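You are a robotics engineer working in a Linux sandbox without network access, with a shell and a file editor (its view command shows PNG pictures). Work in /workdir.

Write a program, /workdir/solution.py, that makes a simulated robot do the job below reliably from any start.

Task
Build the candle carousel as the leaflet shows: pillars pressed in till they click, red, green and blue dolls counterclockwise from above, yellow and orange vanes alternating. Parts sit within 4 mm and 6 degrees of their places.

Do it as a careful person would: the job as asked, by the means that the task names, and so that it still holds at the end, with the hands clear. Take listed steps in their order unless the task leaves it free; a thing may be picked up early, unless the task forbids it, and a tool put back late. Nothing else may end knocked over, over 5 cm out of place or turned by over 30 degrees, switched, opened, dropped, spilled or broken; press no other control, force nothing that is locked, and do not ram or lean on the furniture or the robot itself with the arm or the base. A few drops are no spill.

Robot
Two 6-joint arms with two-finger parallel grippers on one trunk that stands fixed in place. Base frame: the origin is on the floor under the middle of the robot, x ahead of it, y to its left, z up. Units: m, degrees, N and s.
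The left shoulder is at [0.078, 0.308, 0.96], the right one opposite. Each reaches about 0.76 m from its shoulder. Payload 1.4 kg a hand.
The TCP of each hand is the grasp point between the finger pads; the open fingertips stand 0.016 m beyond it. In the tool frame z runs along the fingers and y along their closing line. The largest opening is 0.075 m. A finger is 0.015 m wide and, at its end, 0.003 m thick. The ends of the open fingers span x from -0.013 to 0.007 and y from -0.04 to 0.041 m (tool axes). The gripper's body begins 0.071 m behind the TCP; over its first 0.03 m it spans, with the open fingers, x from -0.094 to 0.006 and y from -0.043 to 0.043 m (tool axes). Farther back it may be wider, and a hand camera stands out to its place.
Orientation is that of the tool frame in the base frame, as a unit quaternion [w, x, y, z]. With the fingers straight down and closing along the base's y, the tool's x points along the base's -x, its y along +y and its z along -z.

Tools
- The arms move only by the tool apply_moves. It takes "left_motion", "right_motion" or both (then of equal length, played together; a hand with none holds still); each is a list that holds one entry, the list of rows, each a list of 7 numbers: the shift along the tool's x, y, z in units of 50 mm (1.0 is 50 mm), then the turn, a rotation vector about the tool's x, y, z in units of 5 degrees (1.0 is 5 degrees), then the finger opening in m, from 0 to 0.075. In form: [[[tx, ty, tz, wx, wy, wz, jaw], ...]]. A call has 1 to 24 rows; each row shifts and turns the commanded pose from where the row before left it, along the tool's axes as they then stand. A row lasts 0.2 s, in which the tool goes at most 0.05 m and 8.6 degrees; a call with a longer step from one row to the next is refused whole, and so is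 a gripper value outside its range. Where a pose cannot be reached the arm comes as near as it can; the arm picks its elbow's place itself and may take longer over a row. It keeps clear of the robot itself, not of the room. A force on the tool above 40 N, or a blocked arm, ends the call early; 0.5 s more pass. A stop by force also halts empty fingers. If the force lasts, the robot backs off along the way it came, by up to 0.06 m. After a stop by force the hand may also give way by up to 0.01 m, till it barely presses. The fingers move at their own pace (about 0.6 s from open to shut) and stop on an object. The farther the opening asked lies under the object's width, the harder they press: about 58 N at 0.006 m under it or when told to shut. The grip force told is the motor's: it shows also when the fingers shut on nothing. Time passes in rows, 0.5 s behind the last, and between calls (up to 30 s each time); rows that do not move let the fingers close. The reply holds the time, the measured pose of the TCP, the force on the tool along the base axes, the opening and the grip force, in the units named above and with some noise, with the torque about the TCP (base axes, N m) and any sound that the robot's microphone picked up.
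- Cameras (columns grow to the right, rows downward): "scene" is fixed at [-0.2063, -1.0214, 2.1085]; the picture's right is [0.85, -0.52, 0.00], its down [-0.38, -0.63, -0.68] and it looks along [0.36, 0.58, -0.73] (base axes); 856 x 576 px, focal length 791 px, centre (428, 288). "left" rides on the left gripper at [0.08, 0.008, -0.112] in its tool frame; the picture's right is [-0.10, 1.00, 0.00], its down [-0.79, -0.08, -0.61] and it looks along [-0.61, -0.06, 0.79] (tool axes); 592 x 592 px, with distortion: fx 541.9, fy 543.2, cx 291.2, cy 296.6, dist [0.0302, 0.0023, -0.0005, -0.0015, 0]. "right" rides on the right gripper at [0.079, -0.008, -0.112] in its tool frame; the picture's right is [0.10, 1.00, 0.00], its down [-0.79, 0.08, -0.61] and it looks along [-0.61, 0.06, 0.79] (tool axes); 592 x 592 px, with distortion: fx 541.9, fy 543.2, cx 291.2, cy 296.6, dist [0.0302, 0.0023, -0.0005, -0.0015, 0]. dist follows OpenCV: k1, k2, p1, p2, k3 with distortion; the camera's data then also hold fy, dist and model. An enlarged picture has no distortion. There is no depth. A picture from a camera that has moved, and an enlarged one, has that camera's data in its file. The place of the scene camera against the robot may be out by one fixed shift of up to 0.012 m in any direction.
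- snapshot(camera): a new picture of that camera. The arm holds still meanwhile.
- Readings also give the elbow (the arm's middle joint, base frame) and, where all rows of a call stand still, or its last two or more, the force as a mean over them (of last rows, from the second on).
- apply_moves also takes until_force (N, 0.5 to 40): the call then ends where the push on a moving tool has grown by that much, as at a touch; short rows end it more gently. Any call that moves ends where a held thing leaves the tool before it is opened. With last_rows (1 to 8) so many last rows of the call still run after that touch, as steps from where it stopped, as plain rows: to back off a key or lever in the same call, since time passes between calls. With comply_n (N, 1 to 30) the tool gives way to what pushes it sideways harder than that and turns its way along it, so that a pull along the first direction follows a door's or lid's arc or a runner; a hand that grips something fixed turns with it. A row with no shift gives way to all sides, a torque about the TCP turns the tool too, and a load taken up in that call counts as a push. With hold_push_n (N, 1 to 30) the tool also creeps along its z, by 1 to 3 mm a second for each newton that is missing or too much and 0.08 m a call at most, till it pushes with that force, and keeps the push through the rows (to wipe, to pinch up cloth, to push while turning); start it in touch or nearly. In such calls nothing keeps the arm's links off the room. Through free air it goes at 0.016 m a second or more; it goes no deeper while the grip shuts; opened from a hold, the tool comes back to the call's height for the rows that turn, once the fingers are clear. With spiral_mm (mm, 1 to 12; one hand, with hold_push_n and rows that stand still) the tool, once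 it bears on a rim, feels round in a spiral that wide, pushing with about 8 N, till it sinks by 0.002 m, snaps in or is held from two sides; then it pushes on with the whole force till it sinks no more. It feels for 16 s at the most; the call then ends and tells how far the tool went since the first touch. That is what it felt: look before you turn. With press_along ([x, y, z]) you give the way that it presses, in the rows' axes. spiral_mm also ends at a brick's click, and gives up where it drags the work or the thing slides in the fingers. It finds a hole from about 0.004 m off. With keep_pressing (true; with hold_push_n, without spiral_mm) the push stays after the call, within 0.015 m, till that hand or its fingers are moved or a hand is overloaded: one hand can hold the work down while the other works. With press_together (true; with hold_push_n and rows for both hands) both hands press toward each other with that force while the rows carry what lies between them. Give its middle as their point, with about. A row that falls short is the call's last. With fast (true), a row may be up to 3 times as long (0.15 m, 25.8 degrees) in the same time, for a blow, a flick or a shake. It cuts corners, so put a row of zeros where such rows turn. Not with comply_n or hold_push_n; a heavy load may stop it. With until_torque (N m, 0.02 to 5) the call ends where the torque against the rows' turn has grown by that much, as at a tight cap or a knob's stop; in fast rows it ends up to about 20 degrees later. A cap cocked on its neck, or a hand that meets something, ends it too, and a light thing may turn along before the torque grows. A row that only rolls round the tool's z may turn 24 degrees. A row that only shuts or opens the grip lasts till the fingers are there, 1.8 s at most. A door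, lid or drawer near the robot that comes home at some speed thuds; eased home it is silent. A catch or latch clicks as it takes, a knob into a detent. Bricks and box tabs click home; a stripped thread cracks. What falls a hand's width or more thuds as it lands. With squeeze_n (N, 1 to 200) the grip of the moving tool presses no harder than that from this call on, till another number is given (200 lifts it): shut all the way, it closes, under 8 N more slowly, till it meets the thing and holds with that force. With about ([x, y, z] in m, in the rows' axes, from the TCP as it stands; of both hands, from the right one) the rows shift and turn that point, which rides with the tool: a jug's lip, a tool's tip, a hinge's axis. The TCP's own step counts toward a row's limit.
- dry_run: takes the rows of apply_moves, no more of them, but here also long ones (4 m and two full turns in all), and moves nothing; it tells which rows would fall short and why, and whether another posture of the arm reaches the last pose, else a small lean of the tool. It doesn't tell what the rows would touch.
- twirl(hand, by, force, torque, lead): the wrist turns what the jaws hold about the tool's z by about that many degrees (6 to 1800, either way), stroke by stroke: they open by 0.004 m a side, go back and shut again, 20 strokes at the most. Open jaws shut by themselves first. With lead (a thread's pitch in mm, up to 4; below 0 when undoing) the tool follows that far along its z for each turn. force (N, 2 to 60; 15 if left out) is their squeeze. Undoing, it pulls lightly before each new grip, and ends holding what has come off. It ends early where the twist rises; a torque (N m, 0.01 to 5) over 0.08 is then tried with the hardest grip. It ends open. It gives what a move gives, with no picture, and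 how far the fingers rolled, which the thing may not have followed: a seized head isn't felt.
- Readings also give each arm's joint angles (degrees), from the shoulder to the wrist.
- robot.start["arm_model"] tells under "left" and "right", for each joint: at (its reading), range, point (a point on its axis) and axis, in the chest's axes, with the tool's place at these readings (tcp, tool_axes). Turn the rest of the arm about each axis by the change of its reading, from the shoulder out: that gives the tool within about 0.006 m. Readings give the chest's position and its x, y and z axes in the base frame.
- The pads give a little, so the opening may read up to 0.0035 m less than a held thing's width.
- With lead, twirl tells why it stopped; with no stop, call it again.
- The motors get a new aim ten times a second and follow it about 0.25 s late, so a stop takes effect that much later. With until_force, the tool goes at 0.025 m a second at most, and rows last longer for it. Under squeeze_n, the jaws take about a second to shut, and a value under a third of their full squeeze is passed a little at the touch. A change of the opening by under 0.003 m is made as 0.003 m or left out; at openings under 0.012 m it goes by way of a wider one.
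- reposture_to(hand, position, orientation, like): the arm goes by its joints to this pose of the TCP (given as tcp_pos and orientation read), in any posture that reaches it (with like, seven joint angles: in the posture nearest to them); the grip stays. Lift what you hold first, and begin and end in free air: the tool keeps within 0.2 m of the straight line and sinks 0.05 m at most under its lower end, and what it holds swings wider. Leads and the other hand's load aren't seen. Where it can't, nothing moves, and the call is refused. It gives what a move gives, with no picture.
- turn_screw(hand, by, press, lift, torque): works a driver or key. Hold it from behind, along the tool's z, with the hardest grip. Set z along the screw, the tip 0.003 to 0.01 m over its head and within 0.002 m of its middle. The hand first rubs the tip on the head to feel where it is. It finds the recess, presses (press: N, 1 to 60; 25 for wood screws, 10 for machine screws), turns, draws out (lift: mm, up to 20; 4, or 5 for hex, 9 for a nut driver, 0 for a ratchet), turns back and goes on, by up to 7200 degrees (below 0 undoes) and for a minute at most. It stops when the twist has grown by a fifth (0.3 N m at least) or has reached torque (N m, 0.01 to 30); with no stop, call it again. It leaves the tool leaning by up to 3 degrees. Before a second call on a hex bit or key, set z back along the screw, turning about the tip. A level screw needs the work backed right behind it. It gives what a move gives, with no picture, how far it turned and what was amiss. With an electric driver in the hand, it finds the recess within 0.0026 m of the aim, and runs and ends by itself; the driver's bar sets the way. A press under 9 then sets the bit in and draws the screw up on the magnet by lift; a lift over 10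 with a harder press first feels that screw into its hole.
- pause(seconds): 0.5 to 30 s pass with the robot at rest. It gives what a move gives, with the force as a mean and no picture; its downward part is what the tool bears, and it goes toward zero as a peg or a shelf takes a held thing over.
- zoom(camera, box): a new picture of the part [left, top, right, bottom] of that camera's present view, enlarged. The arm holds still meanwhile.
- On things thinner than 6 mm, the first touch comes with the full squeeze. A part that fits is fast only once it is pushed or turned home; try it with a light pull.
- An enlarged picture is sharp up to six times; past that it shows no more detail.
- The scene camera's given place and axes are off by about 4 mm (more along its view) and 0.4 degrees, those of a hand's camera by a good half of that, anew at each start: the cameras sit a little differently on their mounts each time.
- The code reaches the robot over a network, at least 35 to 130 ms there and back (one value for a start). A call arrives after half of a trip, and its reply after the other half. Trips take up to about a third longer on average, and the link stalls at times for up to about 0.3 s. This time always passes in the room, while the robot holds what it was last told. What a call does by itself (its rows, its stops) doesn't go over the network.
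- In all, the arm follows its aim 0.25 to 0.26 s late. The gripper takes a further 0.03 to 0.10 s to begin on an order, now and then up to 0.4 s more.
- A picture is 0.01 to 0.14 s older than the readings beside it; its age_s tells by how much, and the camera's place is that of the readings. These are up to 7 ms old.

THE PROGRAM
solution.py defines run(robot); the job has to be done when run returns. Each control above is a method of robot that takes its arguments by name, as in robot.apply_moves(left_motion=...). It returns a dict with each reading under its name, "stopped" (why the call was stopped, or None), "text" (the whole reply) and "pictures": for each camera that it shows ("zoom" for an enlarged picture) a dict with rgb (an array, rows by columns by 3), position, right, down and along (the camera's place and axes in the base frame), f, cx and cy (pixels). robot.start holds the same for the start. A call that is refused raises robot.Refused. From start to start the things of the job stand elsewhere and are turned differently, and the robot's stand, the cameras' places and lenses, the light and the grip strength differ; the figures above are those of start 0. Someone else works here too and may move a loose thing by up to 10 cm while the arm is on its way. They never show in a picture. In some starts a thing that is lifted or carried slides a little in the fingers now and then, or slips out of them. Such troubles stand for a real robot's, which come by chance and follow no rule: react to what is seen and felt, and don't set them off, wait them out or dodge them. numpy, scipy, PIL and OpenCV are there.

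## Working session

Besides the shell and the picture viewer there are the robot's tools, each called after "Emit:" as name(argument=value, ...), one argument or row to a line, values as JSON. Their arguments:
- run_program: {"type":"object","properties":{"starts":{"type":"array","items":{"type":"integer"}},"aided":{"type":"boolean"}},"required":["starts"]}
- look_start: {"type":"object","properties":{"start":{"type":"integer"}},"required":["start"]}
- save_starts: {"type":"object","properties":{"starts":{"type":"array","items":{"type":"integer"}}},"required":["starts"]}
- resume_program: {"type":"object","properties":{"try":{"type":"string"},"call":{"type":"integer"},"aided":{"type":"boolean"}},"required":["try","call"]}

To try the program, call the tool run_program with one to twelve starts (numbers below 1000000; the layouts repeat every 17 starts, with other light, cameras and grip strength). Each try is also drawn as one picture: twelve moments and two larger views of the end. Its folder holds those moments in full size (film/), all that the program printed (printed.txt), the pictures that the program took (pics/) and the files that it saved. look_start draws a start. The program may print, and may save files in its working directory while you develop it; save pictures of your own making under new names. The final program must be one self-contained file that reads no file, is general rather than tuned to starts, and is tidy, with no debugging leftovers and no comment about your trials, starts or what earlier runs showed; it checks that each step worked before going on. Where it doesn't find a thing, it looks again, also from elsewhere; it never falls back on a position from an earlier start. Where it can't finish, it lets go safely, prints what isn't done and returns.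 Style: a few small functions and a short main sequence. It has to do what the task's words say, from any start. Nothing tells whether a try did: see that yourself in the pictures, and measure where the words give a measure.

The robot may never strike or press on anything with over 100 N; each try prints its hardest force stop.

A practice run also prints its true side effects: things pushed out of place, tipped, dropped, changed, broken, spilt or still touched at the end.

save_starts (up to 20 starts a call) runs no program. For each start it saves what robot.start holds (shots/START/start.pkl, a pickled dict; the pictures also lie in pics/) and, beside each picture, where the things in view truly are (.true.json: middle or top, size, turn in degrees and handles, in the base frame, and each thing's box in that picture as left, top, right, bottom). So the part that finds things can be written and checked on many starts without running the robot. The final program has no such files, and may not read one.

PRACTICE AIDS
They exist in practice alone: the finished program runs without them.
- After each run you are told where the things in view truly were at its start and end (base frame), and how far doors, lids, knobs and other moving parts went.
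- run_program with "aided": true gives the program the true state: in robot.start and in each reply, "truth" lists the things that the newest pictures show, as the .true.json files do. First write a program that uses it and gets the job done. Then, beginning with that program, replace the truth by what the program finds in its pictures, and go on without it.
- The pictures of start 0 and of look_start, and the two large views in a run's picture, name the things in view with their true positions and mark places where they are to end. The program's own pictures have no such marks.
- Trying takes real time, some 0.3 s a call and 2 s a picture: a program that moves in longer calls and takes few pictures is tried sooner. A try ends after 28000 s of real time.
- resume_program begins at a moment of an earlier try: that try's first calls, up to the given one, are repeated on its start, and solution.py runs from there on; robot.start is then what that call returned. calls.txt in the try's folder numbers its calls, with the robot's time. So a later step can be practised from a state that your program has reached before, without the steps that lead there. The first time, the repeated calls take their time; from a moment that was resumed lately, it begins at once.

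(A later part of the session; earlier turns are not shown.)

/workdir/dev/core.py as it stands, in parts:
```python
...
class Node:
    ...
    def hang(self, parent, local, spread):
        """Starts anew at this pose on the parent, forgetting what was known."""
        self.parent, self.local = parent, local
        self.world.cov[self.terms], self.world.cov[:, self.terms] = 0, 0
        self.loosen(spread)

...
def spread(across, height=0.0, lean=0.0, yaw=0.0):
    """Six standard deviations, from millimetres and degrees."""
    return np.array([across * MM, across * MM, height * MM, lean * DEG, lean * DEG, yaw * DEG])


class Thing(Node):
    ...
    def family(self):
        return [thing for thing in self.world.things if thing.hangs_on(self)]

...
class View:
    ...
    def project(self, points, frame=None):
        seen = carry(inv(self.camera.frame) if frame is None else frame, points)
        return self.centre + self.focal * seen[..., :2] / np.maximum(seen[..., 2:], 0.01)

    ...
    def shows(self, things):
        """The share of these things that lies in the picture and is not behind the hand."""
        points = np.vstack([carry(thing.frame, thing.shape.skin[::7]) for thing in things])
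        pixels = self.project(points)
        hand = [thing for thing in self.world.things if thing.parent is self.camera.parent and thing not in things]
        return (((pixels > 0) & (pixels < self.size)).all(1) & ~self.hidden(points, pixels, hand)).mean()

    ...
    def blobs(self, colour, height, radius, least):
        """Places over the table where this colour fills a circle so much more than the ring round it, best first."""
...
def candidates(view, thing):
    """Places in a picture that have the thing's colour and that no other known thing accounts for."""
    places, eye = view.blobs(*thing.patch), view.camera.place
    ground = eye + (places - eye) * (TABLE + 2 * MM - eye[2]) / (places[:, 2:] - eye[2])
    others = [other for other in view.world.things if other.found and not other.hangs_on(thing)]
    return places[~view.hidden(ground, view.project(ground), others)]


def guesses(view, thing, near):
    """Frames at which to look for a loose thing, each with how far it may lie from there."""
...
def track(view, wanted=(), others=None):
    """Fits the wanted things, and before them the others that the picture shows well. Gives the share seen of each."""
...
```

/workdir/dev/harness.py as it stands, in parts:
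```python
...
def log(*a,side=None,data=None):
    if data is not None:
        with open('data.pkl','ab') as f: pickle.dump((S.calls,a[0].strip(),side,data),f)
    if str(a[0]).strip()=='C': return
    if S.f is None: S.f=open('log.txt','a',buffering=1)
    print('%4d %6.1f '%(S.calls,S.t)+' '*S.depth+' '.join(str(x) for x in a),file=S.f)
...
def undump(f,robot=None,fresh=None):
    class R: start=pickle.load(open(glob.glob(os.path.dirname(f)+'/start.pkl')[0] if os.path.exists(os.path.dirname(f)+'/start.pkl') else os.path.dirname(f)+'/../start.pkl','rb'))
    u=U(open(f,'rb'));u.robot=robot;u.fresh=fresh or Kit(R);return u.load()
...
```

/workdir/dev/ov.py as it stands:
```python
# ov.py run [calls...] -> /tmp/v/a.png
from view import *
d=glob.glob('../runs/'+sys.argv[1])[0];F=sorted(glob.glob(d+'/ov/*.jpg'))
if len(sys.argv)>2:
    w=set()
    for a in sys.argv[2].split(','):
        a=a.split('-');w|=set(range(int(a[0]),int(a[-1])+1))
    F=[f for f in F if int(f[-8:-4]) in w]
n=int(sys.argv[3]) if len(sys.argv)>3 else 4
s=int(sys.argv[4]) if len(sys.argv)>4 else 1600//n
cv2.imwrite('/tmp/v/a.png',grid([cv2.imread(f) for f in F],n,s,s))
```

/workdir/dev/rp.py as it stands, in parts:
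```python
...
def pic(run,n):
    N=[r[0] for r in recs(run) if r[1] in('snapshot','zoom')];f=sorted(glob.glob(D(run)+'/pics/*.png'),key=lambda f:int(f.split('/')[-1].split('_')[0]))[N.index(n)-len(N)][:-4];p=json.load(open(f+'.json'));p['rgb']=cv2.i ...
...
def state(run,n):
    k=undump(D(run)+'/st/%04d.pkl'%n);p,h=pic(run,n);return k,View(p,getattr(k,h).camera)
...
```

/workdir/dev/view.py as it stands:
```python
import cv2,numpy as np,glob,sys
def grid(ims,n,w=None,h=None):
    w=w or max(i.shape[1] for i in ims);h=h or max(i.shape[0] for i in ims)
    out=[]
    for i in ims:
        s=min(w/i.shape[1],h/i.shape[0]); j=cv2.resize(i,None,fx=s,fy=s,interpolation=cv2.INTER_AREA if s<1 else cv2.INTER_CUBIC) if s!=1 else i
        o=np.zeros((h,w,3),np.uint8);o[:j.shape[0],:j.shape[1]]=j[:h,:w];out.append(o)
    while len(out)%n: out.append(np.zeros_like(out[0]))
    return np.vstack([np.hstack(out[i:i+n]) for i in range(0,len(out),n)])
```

Emit:
run_program(
  starts=[235,238,243,246],
)

```text
start 235: the program ran to its end; ended at 1685 s after 1173 calls; force stops 0; side effects: none; picture: runs/025_start235/film.png
truly, at the start (base frame, m): carousel base middle [0.556, 0.046, 0.75], turned -85.0 degrees; doll turntable middle [0.424, 0.404, 0.834], turned -97.0 degrees; red carousel doll middle [0.578, 0.221, 0.773], turned -109.0 degrees; green carousel doll middle [0.557, 0.35, 0.773], turned -94.0 degrees; blue carousel doll middle [0.513, 0.22, 0.773], turned -60.0 degrees; carousel bridge middle [0.64, 0.302, 0.747], turned -99.0 degrees; rotor hub middle [0.577, 0.477, 0.762], turned -70.0 degrees; yellow vane middle [0.43, -0.116, 0.766], turned -2.0 degrees; orange vane middle [0.428, -0.166, 0.766], turned -2.0 degrees; yellow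 vane middle [0.422, -0.316, 0.766], turned -2.0 degrees; orange vane middle [0.426, -0.216, 0.766], turned -2.0 degrees; yellow vane middle [0.42, -0.366, 0.766], turned -2.0 degrees; orange vane middle [0.424, -0.266, 0.766], turned -2.0 degrees; tea light middle [0.573, -0.145, 0.748], turned -67.0 degrees; tea light middle [0.655, -0.14, 0.748], turned -82.0 degrees; tea light middle [0.601, -0.259, 0.748], turned -128.0 degrees
truly, at the end (base frame, m): carousel base middle [0.496, 0.051, 0.75], turned 3.0 degrees; doll turntable middle [0.496, 0.051, 0.833], turned -16.0 degrees; red carousel doll middle [0.462, 0.043, 0.801], turned -143.0 degrees; green carousel doll middle [0.519, 0.026, 0.801], turned 27.0 degrees; blue carousel doll middle [0.505, 0.084, 0.801], turned 145.0 degrees; carousel bridge middle [0.495, 0.05, 0.883], turned -177.0 degrees; rotor hub middle [0.496, 0.05, 0.925], turned 59.0 degrees; yellow vane middle [0.461, -0.006, 0.921], turned -121.0 degrees; orange vane middle [0.421, -0.165, 0.766], turned -3.0 degrees; yellow vane middle [0.562, 0.05, 0.922], turned -1.0 degrees; orange vane middle [0.418, -0.215, 0.766], turned -3.0 degrees; yellow vane middle [0.411, -0.365, 0.766], turned -3.0 degrees; orange vane middle [0.528, -0.008, 0.92], turned -61.0 degrees; tea light middle [0.561, -0.01, 0.763], turned -39.0 degrees; tea light middle [0.429, 0.111, 0.763], turned -148.0 degrees; tea light middle [0.556, 0.117, 0.763], turned -82.0 degrees
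FAILED step 17 no grasp for the orange vane

start 238: the program ran to its end; ended at 1696 s after 1229 calls; force stops 0; side effects: none; picture: runs/025_start238/film.png
truly, at the start (base frame, m): carousel base middle [0.562, 0.048, 0.75], turned -90.0 degrees; doll turntable middle [0.415, 0.415, 0.834], turned -104.0 degrees; red carousel doll middle [0.542, 0.214, 0.773], turned -90.0 degrees; green carousel doll middle [0.533, 0.33, 0.773], turned -68.0 degrees; blue carousel doll middle [0.498, 0.236, 0.773], turned -82.0 degrees; carousel bridge middle [0.639, 0.271, 0.747], turned -74.0 degrees; rotor hub middle [0.571, 0.438, 0.762], turned -102.0 degrees; yellow vane middle [0.424, -0.166, 0.766], turned 6.0 degrees; orange vane middle [0.429, -0.216, 0.766], turned 6.0 degrees; yellow vane middle [0.445, -0.365, 0.766], turned 6.0 degrees; orange vane middle [0.435, -0.266, 0.766], turned 6.0 degrees; yellow vane middle [0.451, -0.415, 0.766], turned 6.0 degrees; orange vane middle [0.44, -0.315, 0.766], turned 6.0 degrees; tea light middle [0.641, -0.133, 0.748], turned -90.0 degrees; tea light middle [0.549, -0.149, 0.748], turned -71.0 degrees; tea light middle [0.542, -0.267, 0.748], turned -124.0 degrees
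truly, at the end (base frame, m): carousel base middle [0.481, 0.028, 0.75], turned -3.0 degrees; doll turntable middle [0.481, 0.028, 0.833], turned -20.0 degrees; red carousel doll middle [0.447, 0.023, 0.801], turned -127.0 degrees; green carousel doll middle [0.503, 0.002, 0.801], turned 60.0 degrees; blue carousel doll middle [0.493, 0.061, 0.801], turned 113.0 degrees; carousel bridge middle [0.481, 0.028, 0.883], turned -3.0 degrees; rotor hub middle [0.481, 0.028, 0.925], turned -59.0 degrees; yellow vane middle [0.446, 0.085, 0.923], turned 121.0 degrees; orange vane middle [0.515, -0.029, 0.923], turned -59.0 degrees; yellow vane middle [0.449, -0.03, 0.923], turned -119.0 degrees; orange vane middle [0.414, 0.027, 0.923], turned -179.0 degrees; yellow vane middle [0.547, 0.029, 0.923], turned 1.0 degrees; orange vane middle [0.512, 0.087, 0.923], turned 61.0 degrees; tea light middle [0.541, -0.039, 0.763], turned -30.0 degrees; tea light middle [0.547, 0.089, 0.763], turned -137.0 degrees; tea light middle [0.414, -0.032, 0.763], turned -22.0 degrees
ok t=1696

start 243: the program ran to its end; ended at 304 s after 156 calls; force stops 0; side effects: none; picture: runs/025_start243/film.png
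truly, at the start (base frame, m): carousel base middle [0.565, 0.049, 0.75], turned -90.0 degrees; doll turntable middle [0.379, 0.343, 0.834], turned -86.0 degrees; red carousel doll middle [0.488, 0.215, 0.773], turned -108.0 degrees; green carousel doll middle [0.502, 0.317, 0.773], turned -114.0 degrees; blue carousel doll middle [0.523, 0.271, 0.773], turned -86.0 degrees; carousel bridge middle [0.587, 0.274, 0.747], turned -84.0 degrees; rotor hub middle [0.675, 0.436, 0.762], turned -121.0 degrees; yellow vane middle [0.436, -0.124, 0.766], turned 6.0 degrees; orange vane middle [0.44, -0.174, 0.766], turned 6.0 degrees; yellow vane middle [0.455, -0.323, 0.766], turned 6.0 degrees; orange vane middle [0.445, -0.224, 0.766], turned 6.0 degrees; yellow vane middle [0.46, -0.373, 0.766], turned 6.0 degrees; orange vane middle [0.45, -0.273, 0.766], turned 6.0 degrees; tea light middle [0.638, -0.166, 0.748], turned -88.0 degrees; tea light middle [0.547, -0.125, 0.748], turned -116.0 degrees; tea light middle [0.598, -0.273, 0.748], turned -120.0 degrees
truly, at the end (base frame, m): carousel base middle [0.565, 0.049, 0.75], turned -90.0 degrees; doll turntable middle [0.379, 0.343, 0.834], turned -86.0 degrees; red carousel doll middle [0.488, 0.215, 0.773], turned -108.0 degrees; green carousel doll middle [0.502, 0.317, 0.773], turned -114.0 degrees; blue carousel doll middle [0.523, 0.271, 0.773], turned -86.0 degrees; carousel bridge middle [0.587, 0.274, 0.747], turned -84.0 degrees; rotor hub middle [0.675, 0.436, 0.762], turned -121.0 degrees; yellow vane middle [0.436, -0.124, 0.766], turned 6.0 degrees; orange vane middle [0.44, -0.174, 0.766], turned 6.0 degrees; yellow vane middle [0.455, -0.323, 0.766], turned 6.0 degrees; orange vane middle [0.445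, -0.224, 0.766], turned 6.0 degrees; yellow vane middle [0.46, -0.373, 0.766], turned 6.0 degrees; orange vane middle [0.45, -0.273, 0.766], turned 6.0 degrees; tea light middle [0.638, -0.166, 0.748], turned -88.0 degrees; tea light middle [0.547, -0.125, 0.748], turned -116.0 degrees; tea light middle [0.598, -0.273, 0.748], turned -120.0 degrees
FAILED step 0 not found: tea light

start 246: the program ran to its end; ended at 2217 s after 1654 calls; force stops 0; side effects: pyr light3 is still touched; picture: runs/025_start246/film.png
truly, at the start (base frame, m): carousel base middle [0.541, 0.043, 0.75], turned -84.0 degrees; doll turntable middle [0.417, 0.428, 0.834], turned -96.0 degrees; red carousel doll middle [0.51, 0.202, 0.773], turned -97.0 degrees; green carousel doll middle [0.503, 0.334, 0.773], turned -124.0 degrees; blue carousel doll middle [0.569, 0.314, 0.773], turned -89.0 degrees; carousel bridge middle [0.661, 0.302, 0.747], turned -122.0 degrees; rotor hub middle [0.635, 0.45, 0.762], turned -67.0 degrees; yellow vane middle [0.46, -0.176, 0.766], turned -3.0 degrees; orange vane middle [0.457, -0.226, 0.766], turned -3.0 degrees; yellow vane middle [0.448, -0.376, 0.766], turned -3.0 degrees; orange vane middle [0.454, -0.276, 0.766], turned -3.0 degrees; yellow vane middle [0.445, -0.426, 0.766], turned -3.0 degrees; orange vane middle [0.451, -0.326, 0.766], turned -3.0 degrees; tea light middle [0.565, -0.13, 0.748], turned -84.0 degrees; tea light middle [0.627, -0.219, 0.748], turned -115.0 degrees; tea light middle [0.547, -0.272, 0.748], turned -99.0 degrees
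truly, at the end (base frame, m): carousel base middle [0.494, 0.058, 0.75], turned 3.0 degrees; doll turntable middle [0.494, 0.058, 0.833], turned 20.0 degrees; red carousel doll middle [0.482, 0.09, 0.801], turned -65.0 degrees; green carousel doll middle [0.472, 0.031, 0.801], turned -7.0 degrees; blue carousel doll middle [0.528, 0.052, 0.801], turned 19.0 degrees; carousel bridge middle [0.661, 0.302, 0.747], turned -122.0 degrees; rotor hub middle [0.635, 0.45, 0.762], turned -67.0 degrees; yellow vane middle [0.457, -0.176, 0.766], turned -3.0 degrees; orange vane middle [0.454, -0.226, 0.766], turned -3.0 degrees; yellow vane middle [0.446, -0.376, 0.766], turned -3.0 degrees; orange vane middle [0.451, -0.276, 0.766], turned -3.0 degrees; yellow vane middle [0.443, -0.426, 0.766], turned -3.0 degrees; orange vane middle [0.449, -0.325, 0.766], turned -3.0 degrees; tea light middle [0.553, 0.124, 0.763], turned -144.0 degrees; tea light middle [0.561, -0.003, 0.763], turned -61.0 degrees; tea light middle [0.547, -0.272, 0.748], turned -99.0 degrees
FAILED step 10 the tea light did not go in
```

```bash
cd /workdir/dev; cp -r ../src src_025; python3 brief.py 025 | sed -E 's/ sits \[[^]]*\] \[[^]]*\]//g; s/TROUBLE Failed/!!/g' | cut -c1-900
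```

```text
== 025_start235
 ck1@15 26s: NOTE tints [0. -87. -147. -148. 135. 128.]
 ck2@31 32s: STE togo [-3.7 -65.3 -0.] 89.2 gap 8.3 togo [-4. -4.3 -0.] 0.7
 ck3@78 67s: l turntable gap 9.0 h7 [-0.8 0.6 12.5] [-0.1 0.4 -0.]
 ck4@116 56s: l green doll gap 23.8 h5 [0.8 0.5 0.5]
 ck5@178 97s: STE togo [-0. 0. -0.] -109.3 gap 9.4 togo [0. 0. 0.] 0.0 l blue doll gap 23.0 h8 [0.5 0.3 0.4]
 ck6@233 94s: STE togo [-0. 0. 0.] -117.0 gap 9.4 togo [0. -0. 0.] 0.0 l red doll gap 24.1 h5 [0.1 -0.4 -0.4]
 ck7@273 61s: l pillar gap 16.9 h4 [-0.1 -0.2 10.9] [-0. 0.1 0.9] p12F @268 SOUND ['heard: snap'] p20T
 ck8@326 68s: l pillar gap 17.3 h9 [-0.1 0.3 7.] [0.1 0.1 1.2] p12F @321 SOUND ['heard: snap'] p20T
 ck9@407 132s: r tea light gap 36.7 h7 [0.5 0.5 0.6] l tea light gap 36.7 h4 [-0.6 0.8 0.4]
 ck10@543 187s: r tea light @417 !! the tea light is not where it should be r tea light gap 36.7 h9 [-0. 0.9 4.2] h3 [-0. 1.1 4.5] h16 [-0.7 -0.5 0.3]
 ck11@589 70s: r tea light gap 36.7 h8 [-0.4 1.1 0.7]
 ck12@624 55s: r tea light gap 36.4 h4 [0.8 -0.1 0.4]
 ck13@705 118s: l bridge gap 25.2 h4 [0.4 -0.5 28.2] h4 [0.6 -1.1 28.3] h3 [-1. 0.1 21.3] [0.3 0.3 0.4]
 ck14@754 82s: l hub @707 !! the hub is not where it should be l hub gap 16.9 h3 [0.5 0. 8.1] [-0.3 0.4 -0.3]
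 ck15@908 215s: r yellow vane gap 11.9 @776 !! the rack came along with the yellow vane r yellow vane gap 12.2 @794 !! the rack came along with the yellow vane r yellow vane gap 12.2 h11 [-0.2 -0.3 14.4] h1 [-0.1 -0.3 15.9] h1 [-0.4 -0.3 14.5] h1 [-0.4 -0.2 14.5] h10 [0.4 0.2 4.9] [-0. 0.2 0.9]
 ck16@1072 194s: r orange vane gap 12.2 h22 [3.1 -2.3 15.7] h4 [3.5 -1.2 17.5] h16 [0.8 0.1 13.1] [0.3 -0.1 0.7]
 ck17@1171 122s: r yellow vane gap 12.2 h12 [-0.5 0.4 14.6] h11 [0.6 0.3 4.1] [0.3 0.1 0.8]
 end@1173: @1171 !! no grasp for the orange vane @1173 !! no grasp for the orange vane @1173 !! no grasp for the orange vane @1173 !! no grasp for the orange vane @1173 !! no grasp for the orange vane @1173 !! no grasp for the orange vane GAVE UP no grasp for the orange vane
== 025_start238
 ck1@15 28s: NOTE tints [52. -148. -127. -122. 108. 107.]
 ck2@32 34s: STE togo [26.2 -82.4 -0.] 89.8 gap 9.0 togo [-2.2 -8.5 -0.] 2.6
 ck3@66 52s: l turntable gap 9.2 h3 [-0.2 0.1 4.] [-0.2 -0.1 0.2]
 ck4@96 46s: l green doll gap 23.4 h3 [0.2 0.4 0.3]
 ck5@154 95s: STE togo [0. 0. 0.] -96.5 gap 9.2 togo [0. 0. 0.] 0.1 l blue doll gap 24.1 h6 [0.6 -0.4 0.3]
 ck6@205 85s: STE togo [0. 0. 0.] -117.6 gap 9.2 togo [0. 0. 0.] 0.2 l red doll gap 23.8 h5 [0.3 -0.4 -0.2]
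 ck7@237 49s: l pillar gap 16.9 h2 [0.1 0.3 5.2] [0.1 0.2 0.9] p12F @232 SOUND ['heard: snap'] p20T
 ck8@299 77s: l pillar gap 16.9 h4 [1.3 -0. 12.4] h7 [-0.3 -0.2 11.6] [0.3 -0. 0.9] p12F @294 SOUND ['heard: snap'] p20T
 ck9@379 122s: l tea light gap 36.4 h6 [0.7 0.3 0.5] l tea light gap 36.7 h6 [-0.5 0.8 0.5]
 ck10@435 77s: r tea light gap 36.7 h11 [-0.4 -0.9 1.3]
 ck11@479 70s: r tea light gap 36.7 h7 [-0.3 0.9 0.5]
 ck12@517 59s: r tea light gap 36.6 h5 [0.9 -0.2 0.3]
 ck13@581 102s: l bridge gap 24.9 h6 [-0.8 0.9 18.6] [0.3 0.1 0.4]
 ck14@834 266s: l hub gap 16.8 h4 [0.3 0.6 14.9] h8 [0. 0.5 14.9] h13 [1.4 1. 14.8] h2 [0.9 0.3 14.6] h1 [0.6 0.6 14.6] h3 [-0.3 2.1 14.7] h7 [1.8 0.9 14.7] h2 [2.2 -0.5 14.7] h9 [0.9 1.2 14.8] h3 [2.3 0.6 14.7] h1 [2. 0.9 14.7] h3 [1.3 0.6 14.8] @798 !! the hub did not go in h8 [0.3 0.1 8.9] [0.6 0.2 -0.8]
 ck15@909 96s: r yellow vane gap 12.0 h15 [0.3 -0.2 7.3] [0.1 -0.3 0.5]
 ck16@976 89s: r orange vane gap 12.0 h13 [0.6 -0.1 7.7] [0.3 -0.1 0.9]
 ck17@1033 80s: r yellow vane gap 12.0 h10 [0.4 0. 3.8] [0.3 -0.3 0.8]
 ck18@1081 73s: r orange vane gap 12.2 h6 [0.4 0.3 5.5] [0.2 0.3 0.9]
 ck19@1141 83s: r yellow vane gap 12.2 h11 [0.7 0.4 6.6] [0.3 0.3 0.9]
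 ck20@1226 106s: r orange vane gap 12.2 h19 [0.1 0.1 7.1] [-0.1 0.1 0.7]
 ck21@1229 7s: 
== 025_start243
 end@156: @26 !! not found: rack, tea light, tea light, tea light @52 !! not found: rack, tea light, tea light, tea light @78 !! not found: rack, tea light, tea light, tea light @104 !! not found: tea light, tea light @130 !! not found: tea light @156 !! not found: tea light GAVE UP not found: tea light
== 025_start246
 ck1@15 26s: NOTE tints [79. -151. -117. -132. 105. 95.]
 ck2@32 35s: STE togo [-11.5 -41.3 -0.] 89.5 gap 9.0 togo [0.5 -4.1 -0.] 2.1
 ck3@86 84s: l turntable gap 9.2 h9 [-0.3 0.8 12.1] [0.1 0.4 -0.]
 ck4@129 66s: l blue doll gap 23.9 h6 [0.8 0.3 0.3]
 ck5@182 90s: STE togo [0. -0. 0.] 49.7 gap 9.4 togo [0. -0. 0.] -0.1 l green doll gap 23.4 h5 [0. 0.6 -0.3]
 ck6@226 86s: STE togo [0. 0. 0.] 117.2 gap 9.2 togo [0. 0. 0.] 0.5 l red doll gap 23.8 h2 [0. 0.5 0.3]
 ck7@261 55s: l pillar gap 16.9 h4 [0.2 0.1 3.8] p12F @256 SOUND ['heard: snap'] p20T
 ck8@293 52s: l pillar gap 16.9 h2 [-0.1 0.1 3.4] p12F @288 SOUND ['heard: snap'] p20T
 ck9@379 177s: r tea light @298 !! the tea light is not where it should be l tea light @316 !! the tea light is not where it should be l tea light gap 36.7 @349 !! the tea light is not where it should be h6 [-0.8 0.3 0.6]
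 ck10@468 151s: r tea light @383 !! the tea light is not where it should be r tea light @399 !! the tea light is not where it should be r tea light gap 36.7 h11 [-0.3 0.9 -0.]
 end@1654: r tea light gap 37.0 h5 [-0.3 -0.4 5.6] h1 [-0.3 -0.5 5.5] h1 [-0.3 -0.5 5.5] h3 [-0.3 -0.3 5.5] h1 [-0.4 -0.5 5.5] h3 [0.4 0.1 5.4] h2 [-0.1 -0.4 5.4] h8 [0.6 -0.7 5.4] h4 [0.1 -0.2 5.7] h5 [0. -0.6 5.4] h5 [0.2 -0.9 5.7] h9 [0.3 0. 5.5] @667 !! the tea light did not go in h5 [-0.3 -0.2 5.1] h2 [-0.1 -0.2 5.2] h2 [-0.1 0.1 5.1] h3 [-0.1 0.1 5.2] h3 [-0.7 -0.2 5.1] h5 [0.4 0.3 5.1] h8 [-0.4 0.7 5.1] h8 [-0.3 0.4 5.2] h3 [0.1 0.1 5.2] h3 [-0.3 0.1 5.2] h1 [-0.5 0.2 5.2] h10 [-1.9 -0.1 5.3] @866 !! the tea light did not go in h4 [-0. -0.6 5.9] h1 [0.2 -0.4 5.9] h5 [0. -0.1 5.9] h6 [0.1 -0.5 5.9] h2 [-0.6 -0.4 5.8] h4 [-0.5 -0.4 5.9] h4 [-0.8 -1.6 6.1] h2 [-0.8 -0. 5.9] h2 [-0.3 -0.2 6.] h6 [0.9 0.6 6.] h2 [-0.6 -0.3 5.9] h1 [-0.4 -0.3 5.9] @1023 !! the tea light did not go in h3 [0.1 -0.5 6.] h1 [-0. -0.7 5.9] h4 [0.1 -0.1 5.9] h8 [0. -0.8 6.1] h1 [-0.1 -0.9 6.] h5 [-0.6 -0.7 5.
```

```bash
cd /workdir/dev; awk '$1<=27' ../runs/025_start243/log.txt | grep fits | cut -c1-420;  python3 ov.py 025_start243 1-26 4 400
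```

```text
   4    9.0     fits finger:0.79 base:0.81 base:0.82 holder:0.15 holder:0.15 holder:0.11 holder:0.10 holder:0.13 holder:0.10 holder:0.11 holder:0.10 holder:0.15 holder:0.13 holder:0.11 holder:0.10 holder:0.13 holder:0.14 holder:0.11 holder:0.12 holder:0.15 holder:0.12 bridge:0.54 bridge:0.54 bridge:0.12 bridge:0.54 bridge:0.55 bridge:0.35 bridge:0.14 bridge:0.33 bridge:0.16 bridge:0.25 bridge:0.14 hub:0.20 reddol:0.8
   6   14.3     fits finger:0.76 base:0.81 reddol:0.80 holder:0.15 holder:0.12 holder:0.11 holder:0.10 holder:0.14 bridge:0.93 bridge:0.93 greend:0.72 greend:0.72 bluedo:0.71 bluedo:0.72
   8   17.9     fits finger:0.74 reddol:0.65 greend:0.78 holder:0.67 holder:0.67 holder:0.47 holder:0.50 holder:0.66 holder:0.68 holder:0.50 holder:0.50 holder:0.40 holder:0.42 holder:0.42 holder:0.42 holder:0.50 holder:0.50 holder:0.41 holder:0.42 holder:0.51 holder:0.51 rack:0.11 rack:0.28 rack:0.10 rack:0.09 rack:0.10 hub:0.86 hub:0.86
  10   24.1     fits finger:0.73 base:0.76
  12   27.4     fits finger:0.71 rack:0.09 rack:0.07
  14   30.7     fits finger:0.74
  16   34.1     fits finger:0.76 base:0.79 bridge:0.91 greend:0.74 reddol:0.76 bluedo:0.68 tealig:0.54 tealig:0.55 tealig:0.54 tealig:0.55 tealig:0.54 tealig:0.55 tealig:0.54 tealig:0.55
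  18   38.0     fits finger:0.74 hub:0.89
  20   41.9     fits finger:0.75 base:0.80 turnta:0.62 holder:0.86 pillar:0.73 greend:0.81 rack:0.23 rack:0.13 rack:0.11 rack:0.07 rack:0.10 tealig:0.69 tealig:0.69 tealig:0.42 tealig:0.42 tealig:0.38 tealig:0.42 tealig:0.38 tealig:0.42 tealig:0.38 tealig:0.42
  22   46.1     fits finger:0.74 base:0.78 tealig:0.46
  24   49.9     fits finger:0.75
  26   53.8     fits finger:0.73 base:0.80 tealig:0.46
```

View /tmp/v/a.png

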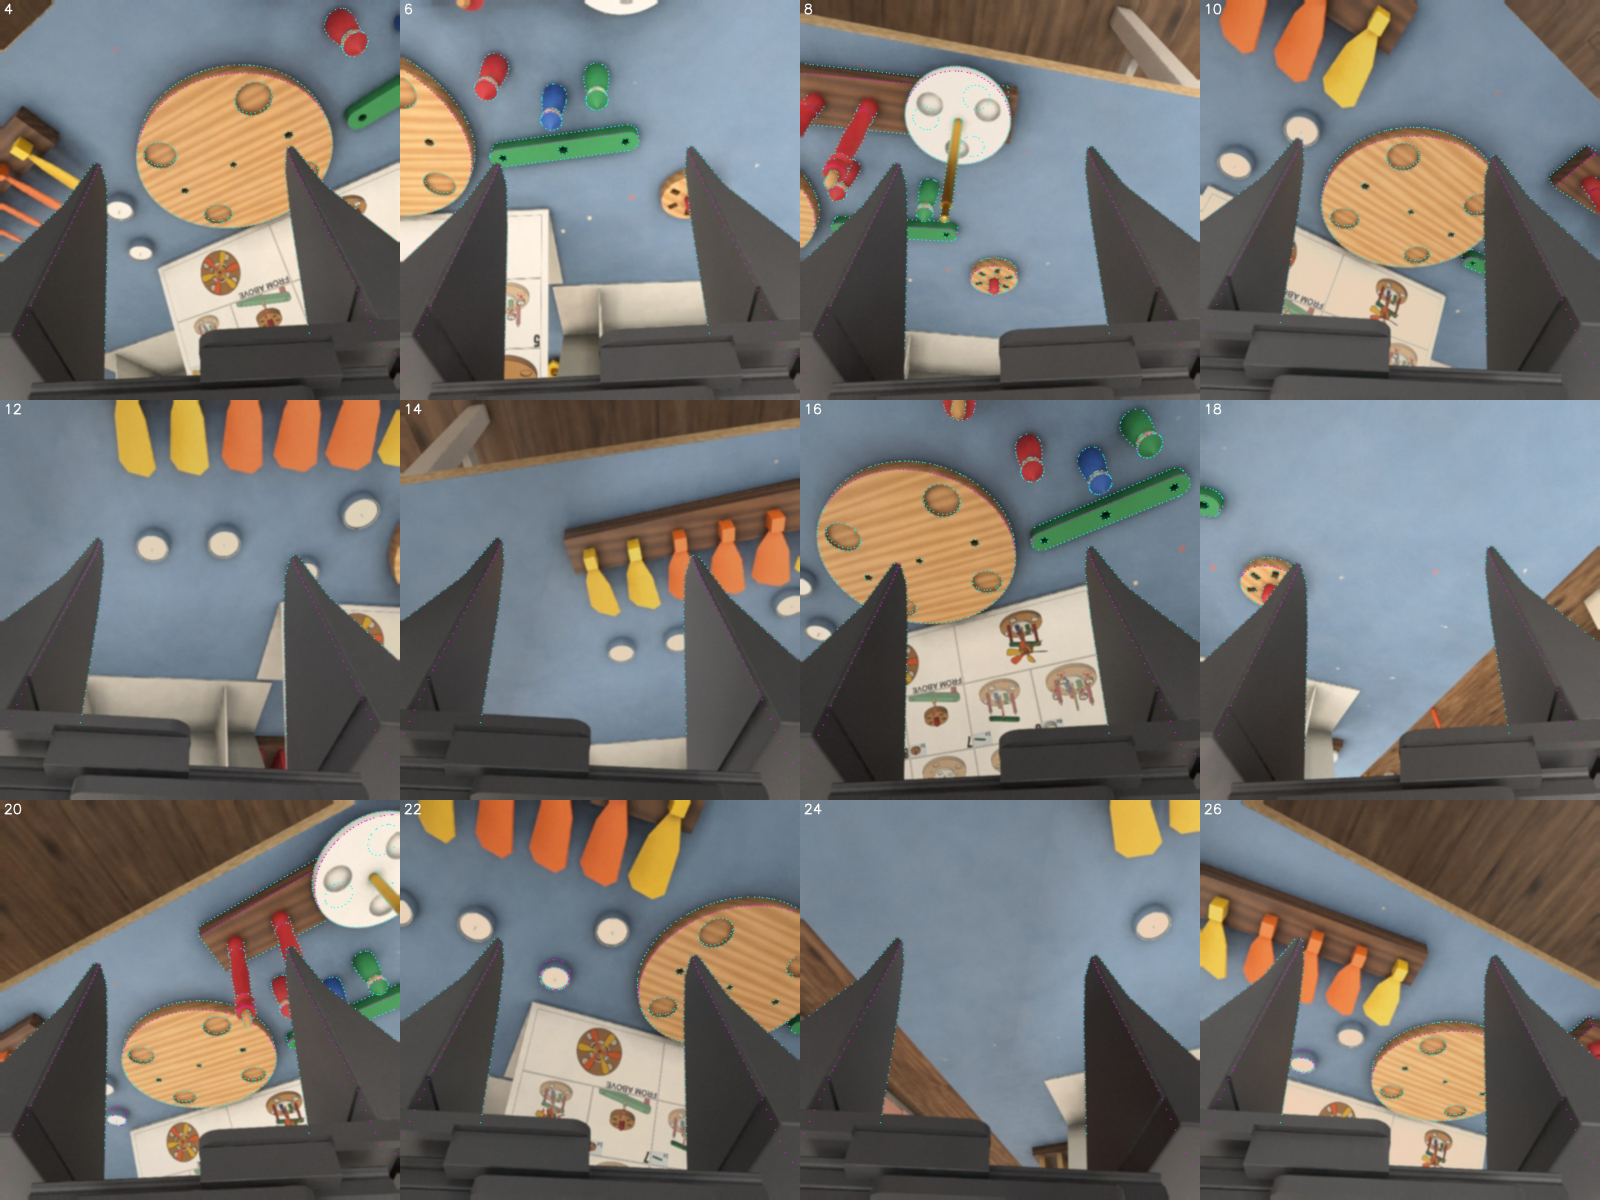

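```bash
cd /workdir/dev; cat > t29.py <<'EOF'
from rp import *
def hsv(c): 
    h=cv2.cvtColor(np.float32(c)[None,None],cv2.COLOR_RGB2HSV)[0,0];return '%3.0f/%.2f/%.2f'%tuple(h)
for d in sorted(glob.glob('../runs/02[345]*')):
    run=os.path.basename(d);N=[int(f[-8:-4]) for f in sorted(glob.glob(d+'/st/*.pkl'))][:6]
    e=undump(d+('/ck_01.pkl' if os.path.exists(d+'/ck_01.pkl') else '/end.pkl'))
    print(run,'gains',*[np.round(a.camera.gains*255,2).tolist() for a in e.arms])
    for n in N[3:6]:
        k,v=state(run,n);p,h=pic(run,n);o=[]
        a=getattr(k,h);a.bias.local=getattr(e,h).bias.local
        for l in e.lights:
            if l.found:
                x,y=v.project(l.place+UP*.015).astype(int)
                if 12<x<580 and 12<y<380:
                    w=v.rgb[y-12:y+12,x-12:x+12].reshape(-1,3);w=w[np.argsort(w[:,0])[-80:]].mean(0)
                    if w[0]>.5:o.append(hsv(w))
        g=p['rgb'][-80:].mean((0,1));t=np.median(v.rgb[100:200].reshape(-1,3),0)
        print('   ',n,'grip',np.round(g/g.min(),2).tolist(),'%.0f'%g.mean(),'table',hsv(t),'wax',*o)
EOF
python3 t29.py
```

```text
023_start100 gains [1.0, 0.949999988079071, 0.9100000262260437] [1.0, 0.9900000095367432, 0.9900000095367432]
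    10 grip [1.0, 1.02, 1.01] 98 table 201/0.23/0.65 wax  47/0.06/0.88
    12 grip [1.0, 1.01, 1.01] 107 table 211/0.26/0.83 wax  21/0.02/0.94 354/0.01/1.00 354/0.01/1.00 354/0.01/1.00
    14 grip [1.0, 1.01, 1.0] 100 table  81/0.19/0.62 wax 353/0.01/1.00 352/0.01/0.98
023_start103 gains [1.0, 0.949999988079071, 0.8799999952316284] [1.0, 1.0, 0.9800000190734863]
    10 grip [1.0, 1.01, 1.01] 107 table 205/0.25/0.73 wax  45/0.02/1.00  45/0.02/1.00
    12 grip [1.0, 1.01, 1.01] 101 table 209/0.24/0.79 wax  44/0.02/1.00  44/0.02/1.00  45/0.02/1.00  44/0.02/1.00
    14 grip [1.01, 1.01, 1.0] 103 table  76/0.13/0.61 wax 204/0.03/0.52  45/0.02/1.00
023_start105 gains [1.0, 0.9599999785423279, 0.9100000262260437] [1.0, 0.9700000286102295, 0.9700000286102295]
    10 grip [1.0, 1.04, 1.04] 88 table 209/0.27/0.65 wax   9/0.03/1.00   9/0.03/1.00
    12 grip [1.0, 1.03, 1.02] 85 table 209/0.24/0.63 wax  31/0.04/0.95  32/0.04/0.96  32/0.04/0.97  30/0.04/0.98
    14 grip [1.0, 1.02, 1.01] 91 table  76/0.03/0.52 wax   9/0.03/1.00
023_start111 gains [1.0, 0.9399999976158142, 0.9300000071525574] [1.0, 0.9800000190734863, 0.9900000095367432]
    10 grip [1.01, 1.02, 1.0] 89 table 207/0.26/0.64 wax  29/0.04/1.00  26/0.04/1.00
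    12 grip [1.01, 1.02, 1.0] 95 table 211/0.25/0.79 wax 324/0.02/1.00 324/0.02/1.00 323/0.02/1.00 323/0.02/1.00
    14 grip [1.02, 1.03, 1.0] 95 table  71/0.28/0.60 wax 317/0.02/0.99 323/0.02/1.00
024_start203 gains [1.0, 0.8899999856948853, 0.8799999952316284] [1.0, 0.9700000286102295, 0.9300000071525574]
    10 grip [1.0, 1.02, 1.01] 77 table 195/0.18/0.55 wax  33/0.08/0.92  34/0.08/0.93
    12 grip [1.0, 1.01, 1.01] 91 table 208/0.22/0.67 wax  30/0.07/1.00  30/0.07/1.00  30/0.07/1.00  30/0.07/1.00
    14 grip [1.0, 1.01, 1.0] 84 table  46/0.23/0.51 wax
024_start206 gains [1.0, 0.9599999785423279, 0.9599999785423279] [1.0, 0.9900000095367432, 1.0]
    10 grip [1.0, 1.03, 1.04] 107 table 210/0.30/0.76 wax 282/0.01/1.00 283/0.01/1.00 281/0.01/1.00
    12 grip [1.0, 1.0, 1.01] 110 table 211/0.27/0.93 wax 282/0.01/1.00 282/0.01/1.00 281/0.01/1.00 280/0.01/1.00
    14 grip [1.0, 1.02, 1.02] 110 table  88/0.22/0.69 wax 280/0.01/1.00 279/0.01/1.00 282/0.01/1.00
024_start216 gains [1.0, 0.9599999785423279, 0.9399999976158142] [0.9800000190734863, 1.0, 1.0]
    10 grip [1.02, 1.01, 1.0] 92 table 210/0.28/0.65 wax  51/0.02/0.95
    12 grip [1.03, 1.01, 1.0] 87 table 211/0.27/0.70 wax 260/0.01/0.91 261/0.01/0.90 256/0.01/0.91 254/0.01/0.90
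    14 grip [1.03, 1.01, 1.0] 85 table  35/0.22/0.46 wax 247/0.01/0.92 272/0.01/0.92
024_start218 gains [1.0, 0.9599999785423279, 0.9100000262260437] [1.0, 0.9800000190734863, 0.9599999785423279]
    10 grip [1.0, 1.02, 1.03] 101 table 209/0.26/0.71 wax  20/0.04/1.00
    12 grip [1.0, 1.0, 1.01] 95 table 210/0.25/0.77 wax  20/0.04/1.00  20/0.04/1.00  20/0.04/1.00  21/0.04/1.00
    14 grip [1.0, 1.02, 1.02] 91 table  80/0.28/0.62 wax  21/0.04/1.00  24/0.02/0.52  20/0.04/1.00  20/0.04/1.00
025_start235 gains [1.0, 0.949999988079071, 0.9200000166893005] [1.0, 0.9300000071525574, 0.9200000166893005]
    10 grip [1.0, 1.07, 1.07] 90 table 209/0.27/0.60 wax  32/0.04/0.90
    12 grip [1.0, 1.05, 1.06] 91 table 210/0.25/0.72 wax  23/0.04/0.96  23/0.04/0.95  23/0.04/0.96  25/0.03/0.95
    14 grip [1.0, 1.07, 1.07] 84 table  86/0.28/0.54 wax 333/0.02/0.92 335/0.02/0.92 335/0.02/0.92 335/0.02/0.92
025_start238 gains [1.0, 0.9599999785423279, 0.9300000071525574] [1.0, 0.9599999785423279, 0.9300000071525574]
    10 grip [1.0, 1.04, 1.06] 98 table 208/0.25/0.70 wax  27/0.07/1.00  27/0.07/1.00
    12 grip [1.0, 1.03, 1.05] 87 table 209/0.22/0.66 wax  23/0.04/0.97  23/0.04/0.96  23/0.04/0.95  23/0.04/0.95
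    14 grip [1.0, 1.03, 1.04] 91 table  65/0.19/0.55 wax  26/0.07/1.00  27/0.07/1.00  27/0.07/1.00
025_start243 gains [1.0, 0.9900000095367432, 0.949999988079071] [1.0, 0.8199999928474426, 0.7200000286102295]
    10 grip [1.0, 1.2, 1.34] 98 table 208/0.21/0.60 wax  30/0.22/0.92  31/0.21/0.92
    12 grip [1.0, 1.17, 1.3] 86 table 209/0.19/0.58 wax  40/0.17/0.87  40/0.17/0.87  38/0.18/0.88
    14 grip [1.0, 1.18, 1.29] 88 table 212/0.16/0.54 wax  35/0.19/0.89
025_start246 gains [1.0, 0.9399999976158142, 0.8999999761581421] [1.0, 0.9800000190734863, 0.9900000095367432]
    10 grip [1.0, 1.02, 1.01] 87 table 206/0.22/0.72 wax 317/0.02/1.00 212/0.20/0.72
    12 grip [1.0, 1.01, 1.0] 69 table 212/0.25/0.62 wax  32/0.05/0.97  29/0.04/0.97  27/0.04/0.98
    14 grip [1.01, 1.02, 1.0] 74 table  29/0.28/0.55 wax 218/0.11/0.81 317/0.02/1.00
```

```bash
cd /workdir/dev; cat > t30.py <<'EOF'
from rp import *
run='025_start243'
for n in(10,12,14,22,26):
    k,v=state(run,n);p,h=pic(run,n);track(v)
    print(n,'cands',candidates(v,k.rack)*1e3,'all',v.blobs('vane',35,100,.05)*1e3)
    for t in k.rack.family(): t.found=True
    for frame,slip in guesses(v,k.rack,None)[:2]:
        k.rack.hang(None,frame,spread(100,.1,.05,5));print('  shows',v.shows(k.rack.family()))
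    if n==12: print(p['rgb'][215:222,225:228].reshape(-1,3)[:6], p['rgb'][40,100], p['rgb'][40,360],v.rgb[40,100]*255,v.rgb[40,360]*255)
    if n==14: cv2.imwrite('/tmp/v/a.png',np.hstack([p['rgb'][...,::-1],np.uint8(v.rgb[...,::-1]*255),np.dstack([v.likeness[...,layer('vane')]]*3)]))
EOF
python3 t30.py; python3 - <<'EOF'
from rp import *
for d in sorted(glob.glob('../runs/02[345]*')):
    L=[l for l in open(d+'/log.txt') if 'fits' in l and int(l.split()[0])<15]
    print(os.path.basename(d),[' '.join(x for x in l.split() if x.startswith('rack'))[:60] for l in L])
EOF
```

```text
10 cands [[ 408.6 -192.9  775. ]] all [[ 565.7   35.7  775. ]
 [ 408.6 -192.9  775. ]
 [ 351.4  207.1  775. ]]
  shows 0.28733459357277885
  shows 0.3705103969754253
12 cands [[ 465.7 -264.3  775. ]] all [[ 465.7 -264.3  775. ]]
  shows 0.31190926275992437
  shows 0.3856332703213611
[[224 254 255]
 [225 255 255]
 [225 255 255]
 [225 255 255]
 [224 255 255]
 [226 255 255]] [119 158 197] [219 148  96] [115.8 127.3 139.6] [217.5 121.3  69.2]
14 cands [] all [[ 437.1 -278.6  775. ]]
22 cands [[ 437.1 -207.1  775. ]] all [[ 551.4   21.4  775. ]
 [ 437.1 -207.1  775. ]]
  shows 0.3440453686200378
  shows 0.42911153119092627
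26 cands [] all [[ 551.4   21.4  775. ]
 [ 437.1 -235.7  775. ]
 [ 794.3  164.3  775. ]]
023_start100 ['', '', 'rack:0.11 rack:0.10 rack:0.12 rack:0.07 rack:0.09', '', '', 'rack:0.68 rack:0.69 rack:0.66 rack:0.69 rack:0.67 rack:0.69 ']
023_start103 ['', '', 'rack:0.22 rack:0.11 rack:0.12 rack:0.10 rack:0.11', '', '', 'rack:0.68 rack:0.68 rack:0.63 rack:0.66 rack:0.68 rack:0.69 ']
023_start105 ['', '', 'rack:0.26 rack:0.07 rack:0.11 rack:0.08 rack:0.11', '', '', 'rack:0.69 rack:0.68 rack:0.65 rack:0.68 rack:0.65 rack:0.68 ']
023_start111 ['', '', 'rack:0.15 rack:0.10 rack:0.07 rack:0.09 rack:0.09', '', '', 'rack:0.68 rack:0.63 rack:0.66 rack:0.66 rack:0.66 rack:0.65 ']
024_start203 ['', '', 'rack:0.22 rack:0.10 rack:0.10 rack:0.10 rack:0.10', '', '', 'rack:0.69 rack:0.70']
024_start206 ['', 'rack:0.08 rack:0.09 rack:0.10 rack:0.13 rack:0.10', 'rack:0.20 rack:0.11 rack:0.12 rack:0.11 rack:0.09', '', '', 'rack:0.61 rack:0.61 rack:0.61 rack:0.58 rack:0.22 rack:0.13 ']
024_start216 ['', '', '', '', '', 'rack:0.65 rack:0.65 rack:0.66 rack:0.66 rack:0.62 rack:0.68 ']
024_start218 ['', '', 'rack:0.13 rack:0.22 rack:0.08 rack:0.09 rack:0.08', '', '', 'rack:0.63 rack:0.64 rack:0.63 rack:0.64 rack:0.35 rack:0.62 ']
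025_start235 ['', '', 'rack:0.22 rack:0.10 rack:0.09 rack:0.09 rack:0.08', '', '', 'rack:0.61 rack:0.61 rack:0.60 rack:0.63 rack:0.40 rack:0.57 ']
025_start238 ['', '', 'rack:0.17 rack:0.10 rack:0.07 rack:0.09 rack:0.08', '', '', 'rack:0.69 rack:0.68 rack:0.29 rack:0.68 rack:0.69 rack:0.12 ']
025_start243 ['', '', 'rack:0.11 rack:0.28 rack:0.10 rack:0.09 rack:0.10', '', 'rack:0.09 rack:0.07', '']
025_start246 ['', '', 'rack:0.19 rack:0.25 rack:0.10 rack:0.12 rack:0.10', '', '', 'rack:0.62 rack:0.63 rack:0.60 rack:0.62 rack:0.60 rack:0.62 ']
```

```bash
cd /workdir/dev; awk '$1>=293 && $1<=412' ../runs/025_start246/log.txt | grep -E 'fits|TROUBLE|pick|miss|put_in' | cut -c1-250;  python3 ov.py 025_start246 293-300,310-318,330-350,380-400 5 320
```

```text
 293  496.1 pick right tea light
 298  514.7 TROUBLE Failed the tea light is not where it should be
 298  514.7     fits tealig:0.10 tealig:0.10 tealig:0.10 tealig:0.10
 303  528.9      fits finger:0.76 base:0.84 turnta:0.73 pillar:0.71 pillar:0.79 reddol:0.77 greend:0.62 yellow:0.81 bluedo:0.61 tealig:0.35 tealig:0.37
 305  532.5      fits finger:0.79 bridge:0.94 base:0.87 holder:0.88 hub:0.92
 307  535.8      fits finger:0.79 holder:0.84 hub:0.89
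 309  539.4      fits finger:0.79 base:0.35 turnta:0.19 pillar:0.44 pillar:0.12 greend:0.11 bluedo:0.23 tealig:0.10 tealig:0.03 tealig:0.56 tealig:0.59 tealig:0.32 tealig:0.22
 311  542.9      fits finger:0.76 tealig:0.65 tealig:0.64 tealig:- tealig:0.76 tealig:0.76
 313  546.0 pick left tea light
 313  546.0      fits finger:0.77 rack:0.68 yellow:0.71 orange:0.77 orange:0.75 yellow:0.79 yellow:0.72 orange:0.75
 316  555.8 TROUBLE Failed the tea light is not where it should be
 316  555.8     fits tealig:0.78 tealig:- tealig:- tealig:- tealig:-
 321  567.5      fits finger:0.75 base:0.83 turnta:0.83 pillar:0.70 pillar:0.78 reddol:0.79 greend:0.65 yellow:0.82 bluedo:0.60 tealig:0.37 tealig:0.39 tealig:0.20
 323  570.9      fits finger:0.78 bridge:0.94 base:0.85 hub:0.92
 325  574.1      fits finger:0.78 holder:0.84 hub:0.90
 327  577.7      fits finger:0.77 base:0.38 turnta:0.19 pillar:0.13 tealig:0.11 pillar:0.58 greend:0.24 bluedo:0.31 tealig:0.25
 329  581.4      fits finger:0.75 tealig:0.69 tealig:0.67 tealig:0.77 tealig:0.72 tealig:0.72
 331  584.5 pick left tea light
 331  584.5      fits finger:0.78 rack:0.68 orange:0.72 yellow:0.83 orange:0.75 yellow:0.80 yellow:0.76 orange:0.78 tealig:0.72 tealig:0.49
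 334  594.8     fits tealig:0.75 tealig:0.73 tealig:0.74
 336  597.9      miss [ -2.3   1.2 -25.6] [-0.1 -0.1  0.4] z 20.0
 336  597.9     fits tealig:0.76 tealig:0.73
 338  600.4      miss [ -2.3   0.1 -12.2] [-0.1 -0.1  0.3] z 10.4
 338  600.4     fits tealig:0.66 tealig:0.71
 340  603.0      miss [ 0.  -0.1  0. ] [-0.   0.   0.1] z -0.0
 340  603.0     fits tealig:0.60
 344  609.1 put_in left tea light
 344  609.1     fits tealig:0.28 tealig:0.28 tealig:0.31 tealig:0.40
 348  624.4     fits turnta:0.61 reddol:0.75 bluedo:0.55 base:0.72 tealig:0.12 tealig:0.12 tealig:0.16 tealig:0.22
 349  624.4 TROUBLE Failed the tea light is not where it should be
 349  624.4     fits pillar:0.63 reddol:0.77 turnta:0.66 base:0.74 tealig:-
 351  632.8 put_in left tea light
 355  641.7     fits turnta:0.46 bluedo:0.52 tealig:0.52 base:0.67 tealig:0.22 tealig:0.22 tealig:0.27 tealig:0.38
 356  641.7     fits turnta:0.83 greend:0.70 pillar:0.67 bluedo:0.65 reddol:0.81 base:0.65 tealig:0.17 tealig:0.17 tealig:0.28 tealig:0.53
 358  646.0     fits bluedo:0.51 turnta:0.56 tealig:0.59 base:0.68 tealig:0.21 tealig:0.21 tealig:0.20 tealig:0.54
 359  646.0     fits turnta:0.79 greend:0.70 bluedo:0.67 pillar:0.69 reddol:0.81 base:0.80 tealig:0.59
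 361  649.9     fits turnta:0.56 reddol:0.75 tealig:0.60 yellow:0.60 yellow:0.83 base:0.81 tealig:0.50
 362  649.9     fits turnta:0.72 greend:0.70 pillar:0.72 bluedo:0.65 reddol:0.81 base:0.76 tealig:0.55
 364  653.3     fits turnta:0.57 reddol:0.78 bluedo:0.48 tealig:0.68 orange:0.72 yellow:0.86 yellow:0.58 base:0.81 tealig:0.51
 365  653.3     fits turnta:0.71 greend:0.70 bluedo:0.66 pillar:0.72 reddol:0.81 base:0.76 tealig:0.47
 367  656.9     fits turnta:0.56 reddol:0.77 bluedo:0.49 tealig:0.72 orange:0.72 yellow:0.63 yellow:0.88 base:0.82 tealig:0.51
 368  656.9     fits turnta:0.74 greend:0.70 bluedo:0.66 pillar:0.73 reddol:0.81 base:0.79 tealig:0.55
 370  660.4     fits turnta:0.57 reddol:0.80 tealig:0.73 yellow:0.63 yellow:0.90 base:0.81 tealig:0.50
 371  660.4    fits turnta:0.74 greend:0.71 pillar:0.73 bluedo:0.67 reddol:0.82 base:0.77 tealig:0.54
 373  664.5    fits turnta:0.51 bluedo:0.51 tealig:0.62 base:0.82 tealig:0.51
 374  664.5     fits turnta:0.73 greend:0.70 pillar:0.73 bluedo:0.68 reddol:0.82 base:0.81 tealig:0.65
 377  670.3    fits pillar:0.71 turnta:0.47 bluedo:0.45 pillar:0.82 yellow:0.72 orange:0.56 orange:0.49 orange:0.71 yellow:0.58 base:0.82 tealig:0.70
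 378  670.3   fits turnta:0.78 greend:0.70 pillar:0.71 bluedo:0.69 reddol:0.81 base:0.80 tealig:0.82
 379  672.8 pick right tea light
 383  683.8 TROUBLE Failed the tea light is not where it should be
 383  683.8     fits tealig:0.06 bridge:0.27 hub:0.29 tealig:0.14 tealig:0.14 tealig:0.19 tealig:0.25
 387  692.8      fits finger:0.76 base:0.82 turnta:0.81 pillar:0.70 pillar:0.79 reddol:0.78 greend:0.58 tealig:0.63 yellow:0.82 bluedo:0.63 tealig:0.32
 389  696.2      fits finger:0.78 bridge:0.94 base:0.88 holder:0.88 hub:0.93 tealig:0.72
 391  699.2      fits finger:0.78 holder:0.84 hub:0.90
 393  702.9      fits finger:0.77 base:0.40 turnta:0.23 pillar:0.69 pillar:0.68 greend:0.72 bluedo:0.69 tealig:0.46
 395  706.4      fits finger:0.75 tealig:0.68 tealig:0.72 tealig:0.75 tealig:0.75
 397  709.5 pick right tea light
 397  709.5      fits finger:0.79 rack:0.69 orange:0.71 orange:0.71 yellow:0.76 yellow:0.81 orange:0.76 yellow:0.85 tealig:0.76
 399  715.9 TROUBLE Failed the tea light is not where it should be
 399  715.9     fits tealig:0.13 tealig:0.13 tealig:0.15 tealig:0.17
 404  729.2      fits finger:0.76 base:0.81 turnta:0.71 pillar:0.68 pillar:0.78 reddol:0.77 greend:0.59 yellow:0.81 tealig:0.61 bluedo:0.61 tealig:0.29
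 406  732.7      fits finger:0.79 bridge:0.94 base:0.88 holder:0.90 hub:0.94 tealig:0.73
 408  736.0      fits finger:0.78 holder:0.83 hub:0.89
 410  739.6      fits finger:0.78 base:0.50 turnta:0.67 pillar:0.72 pillar:0.65 greend:0.63 bluedo:0.51 tealig:0.57
 412  743.3      fits finger:0.75 yellow:0.91 tealig:0.68 tealig:0.75 tealig:0.77 tealig:0.77
```

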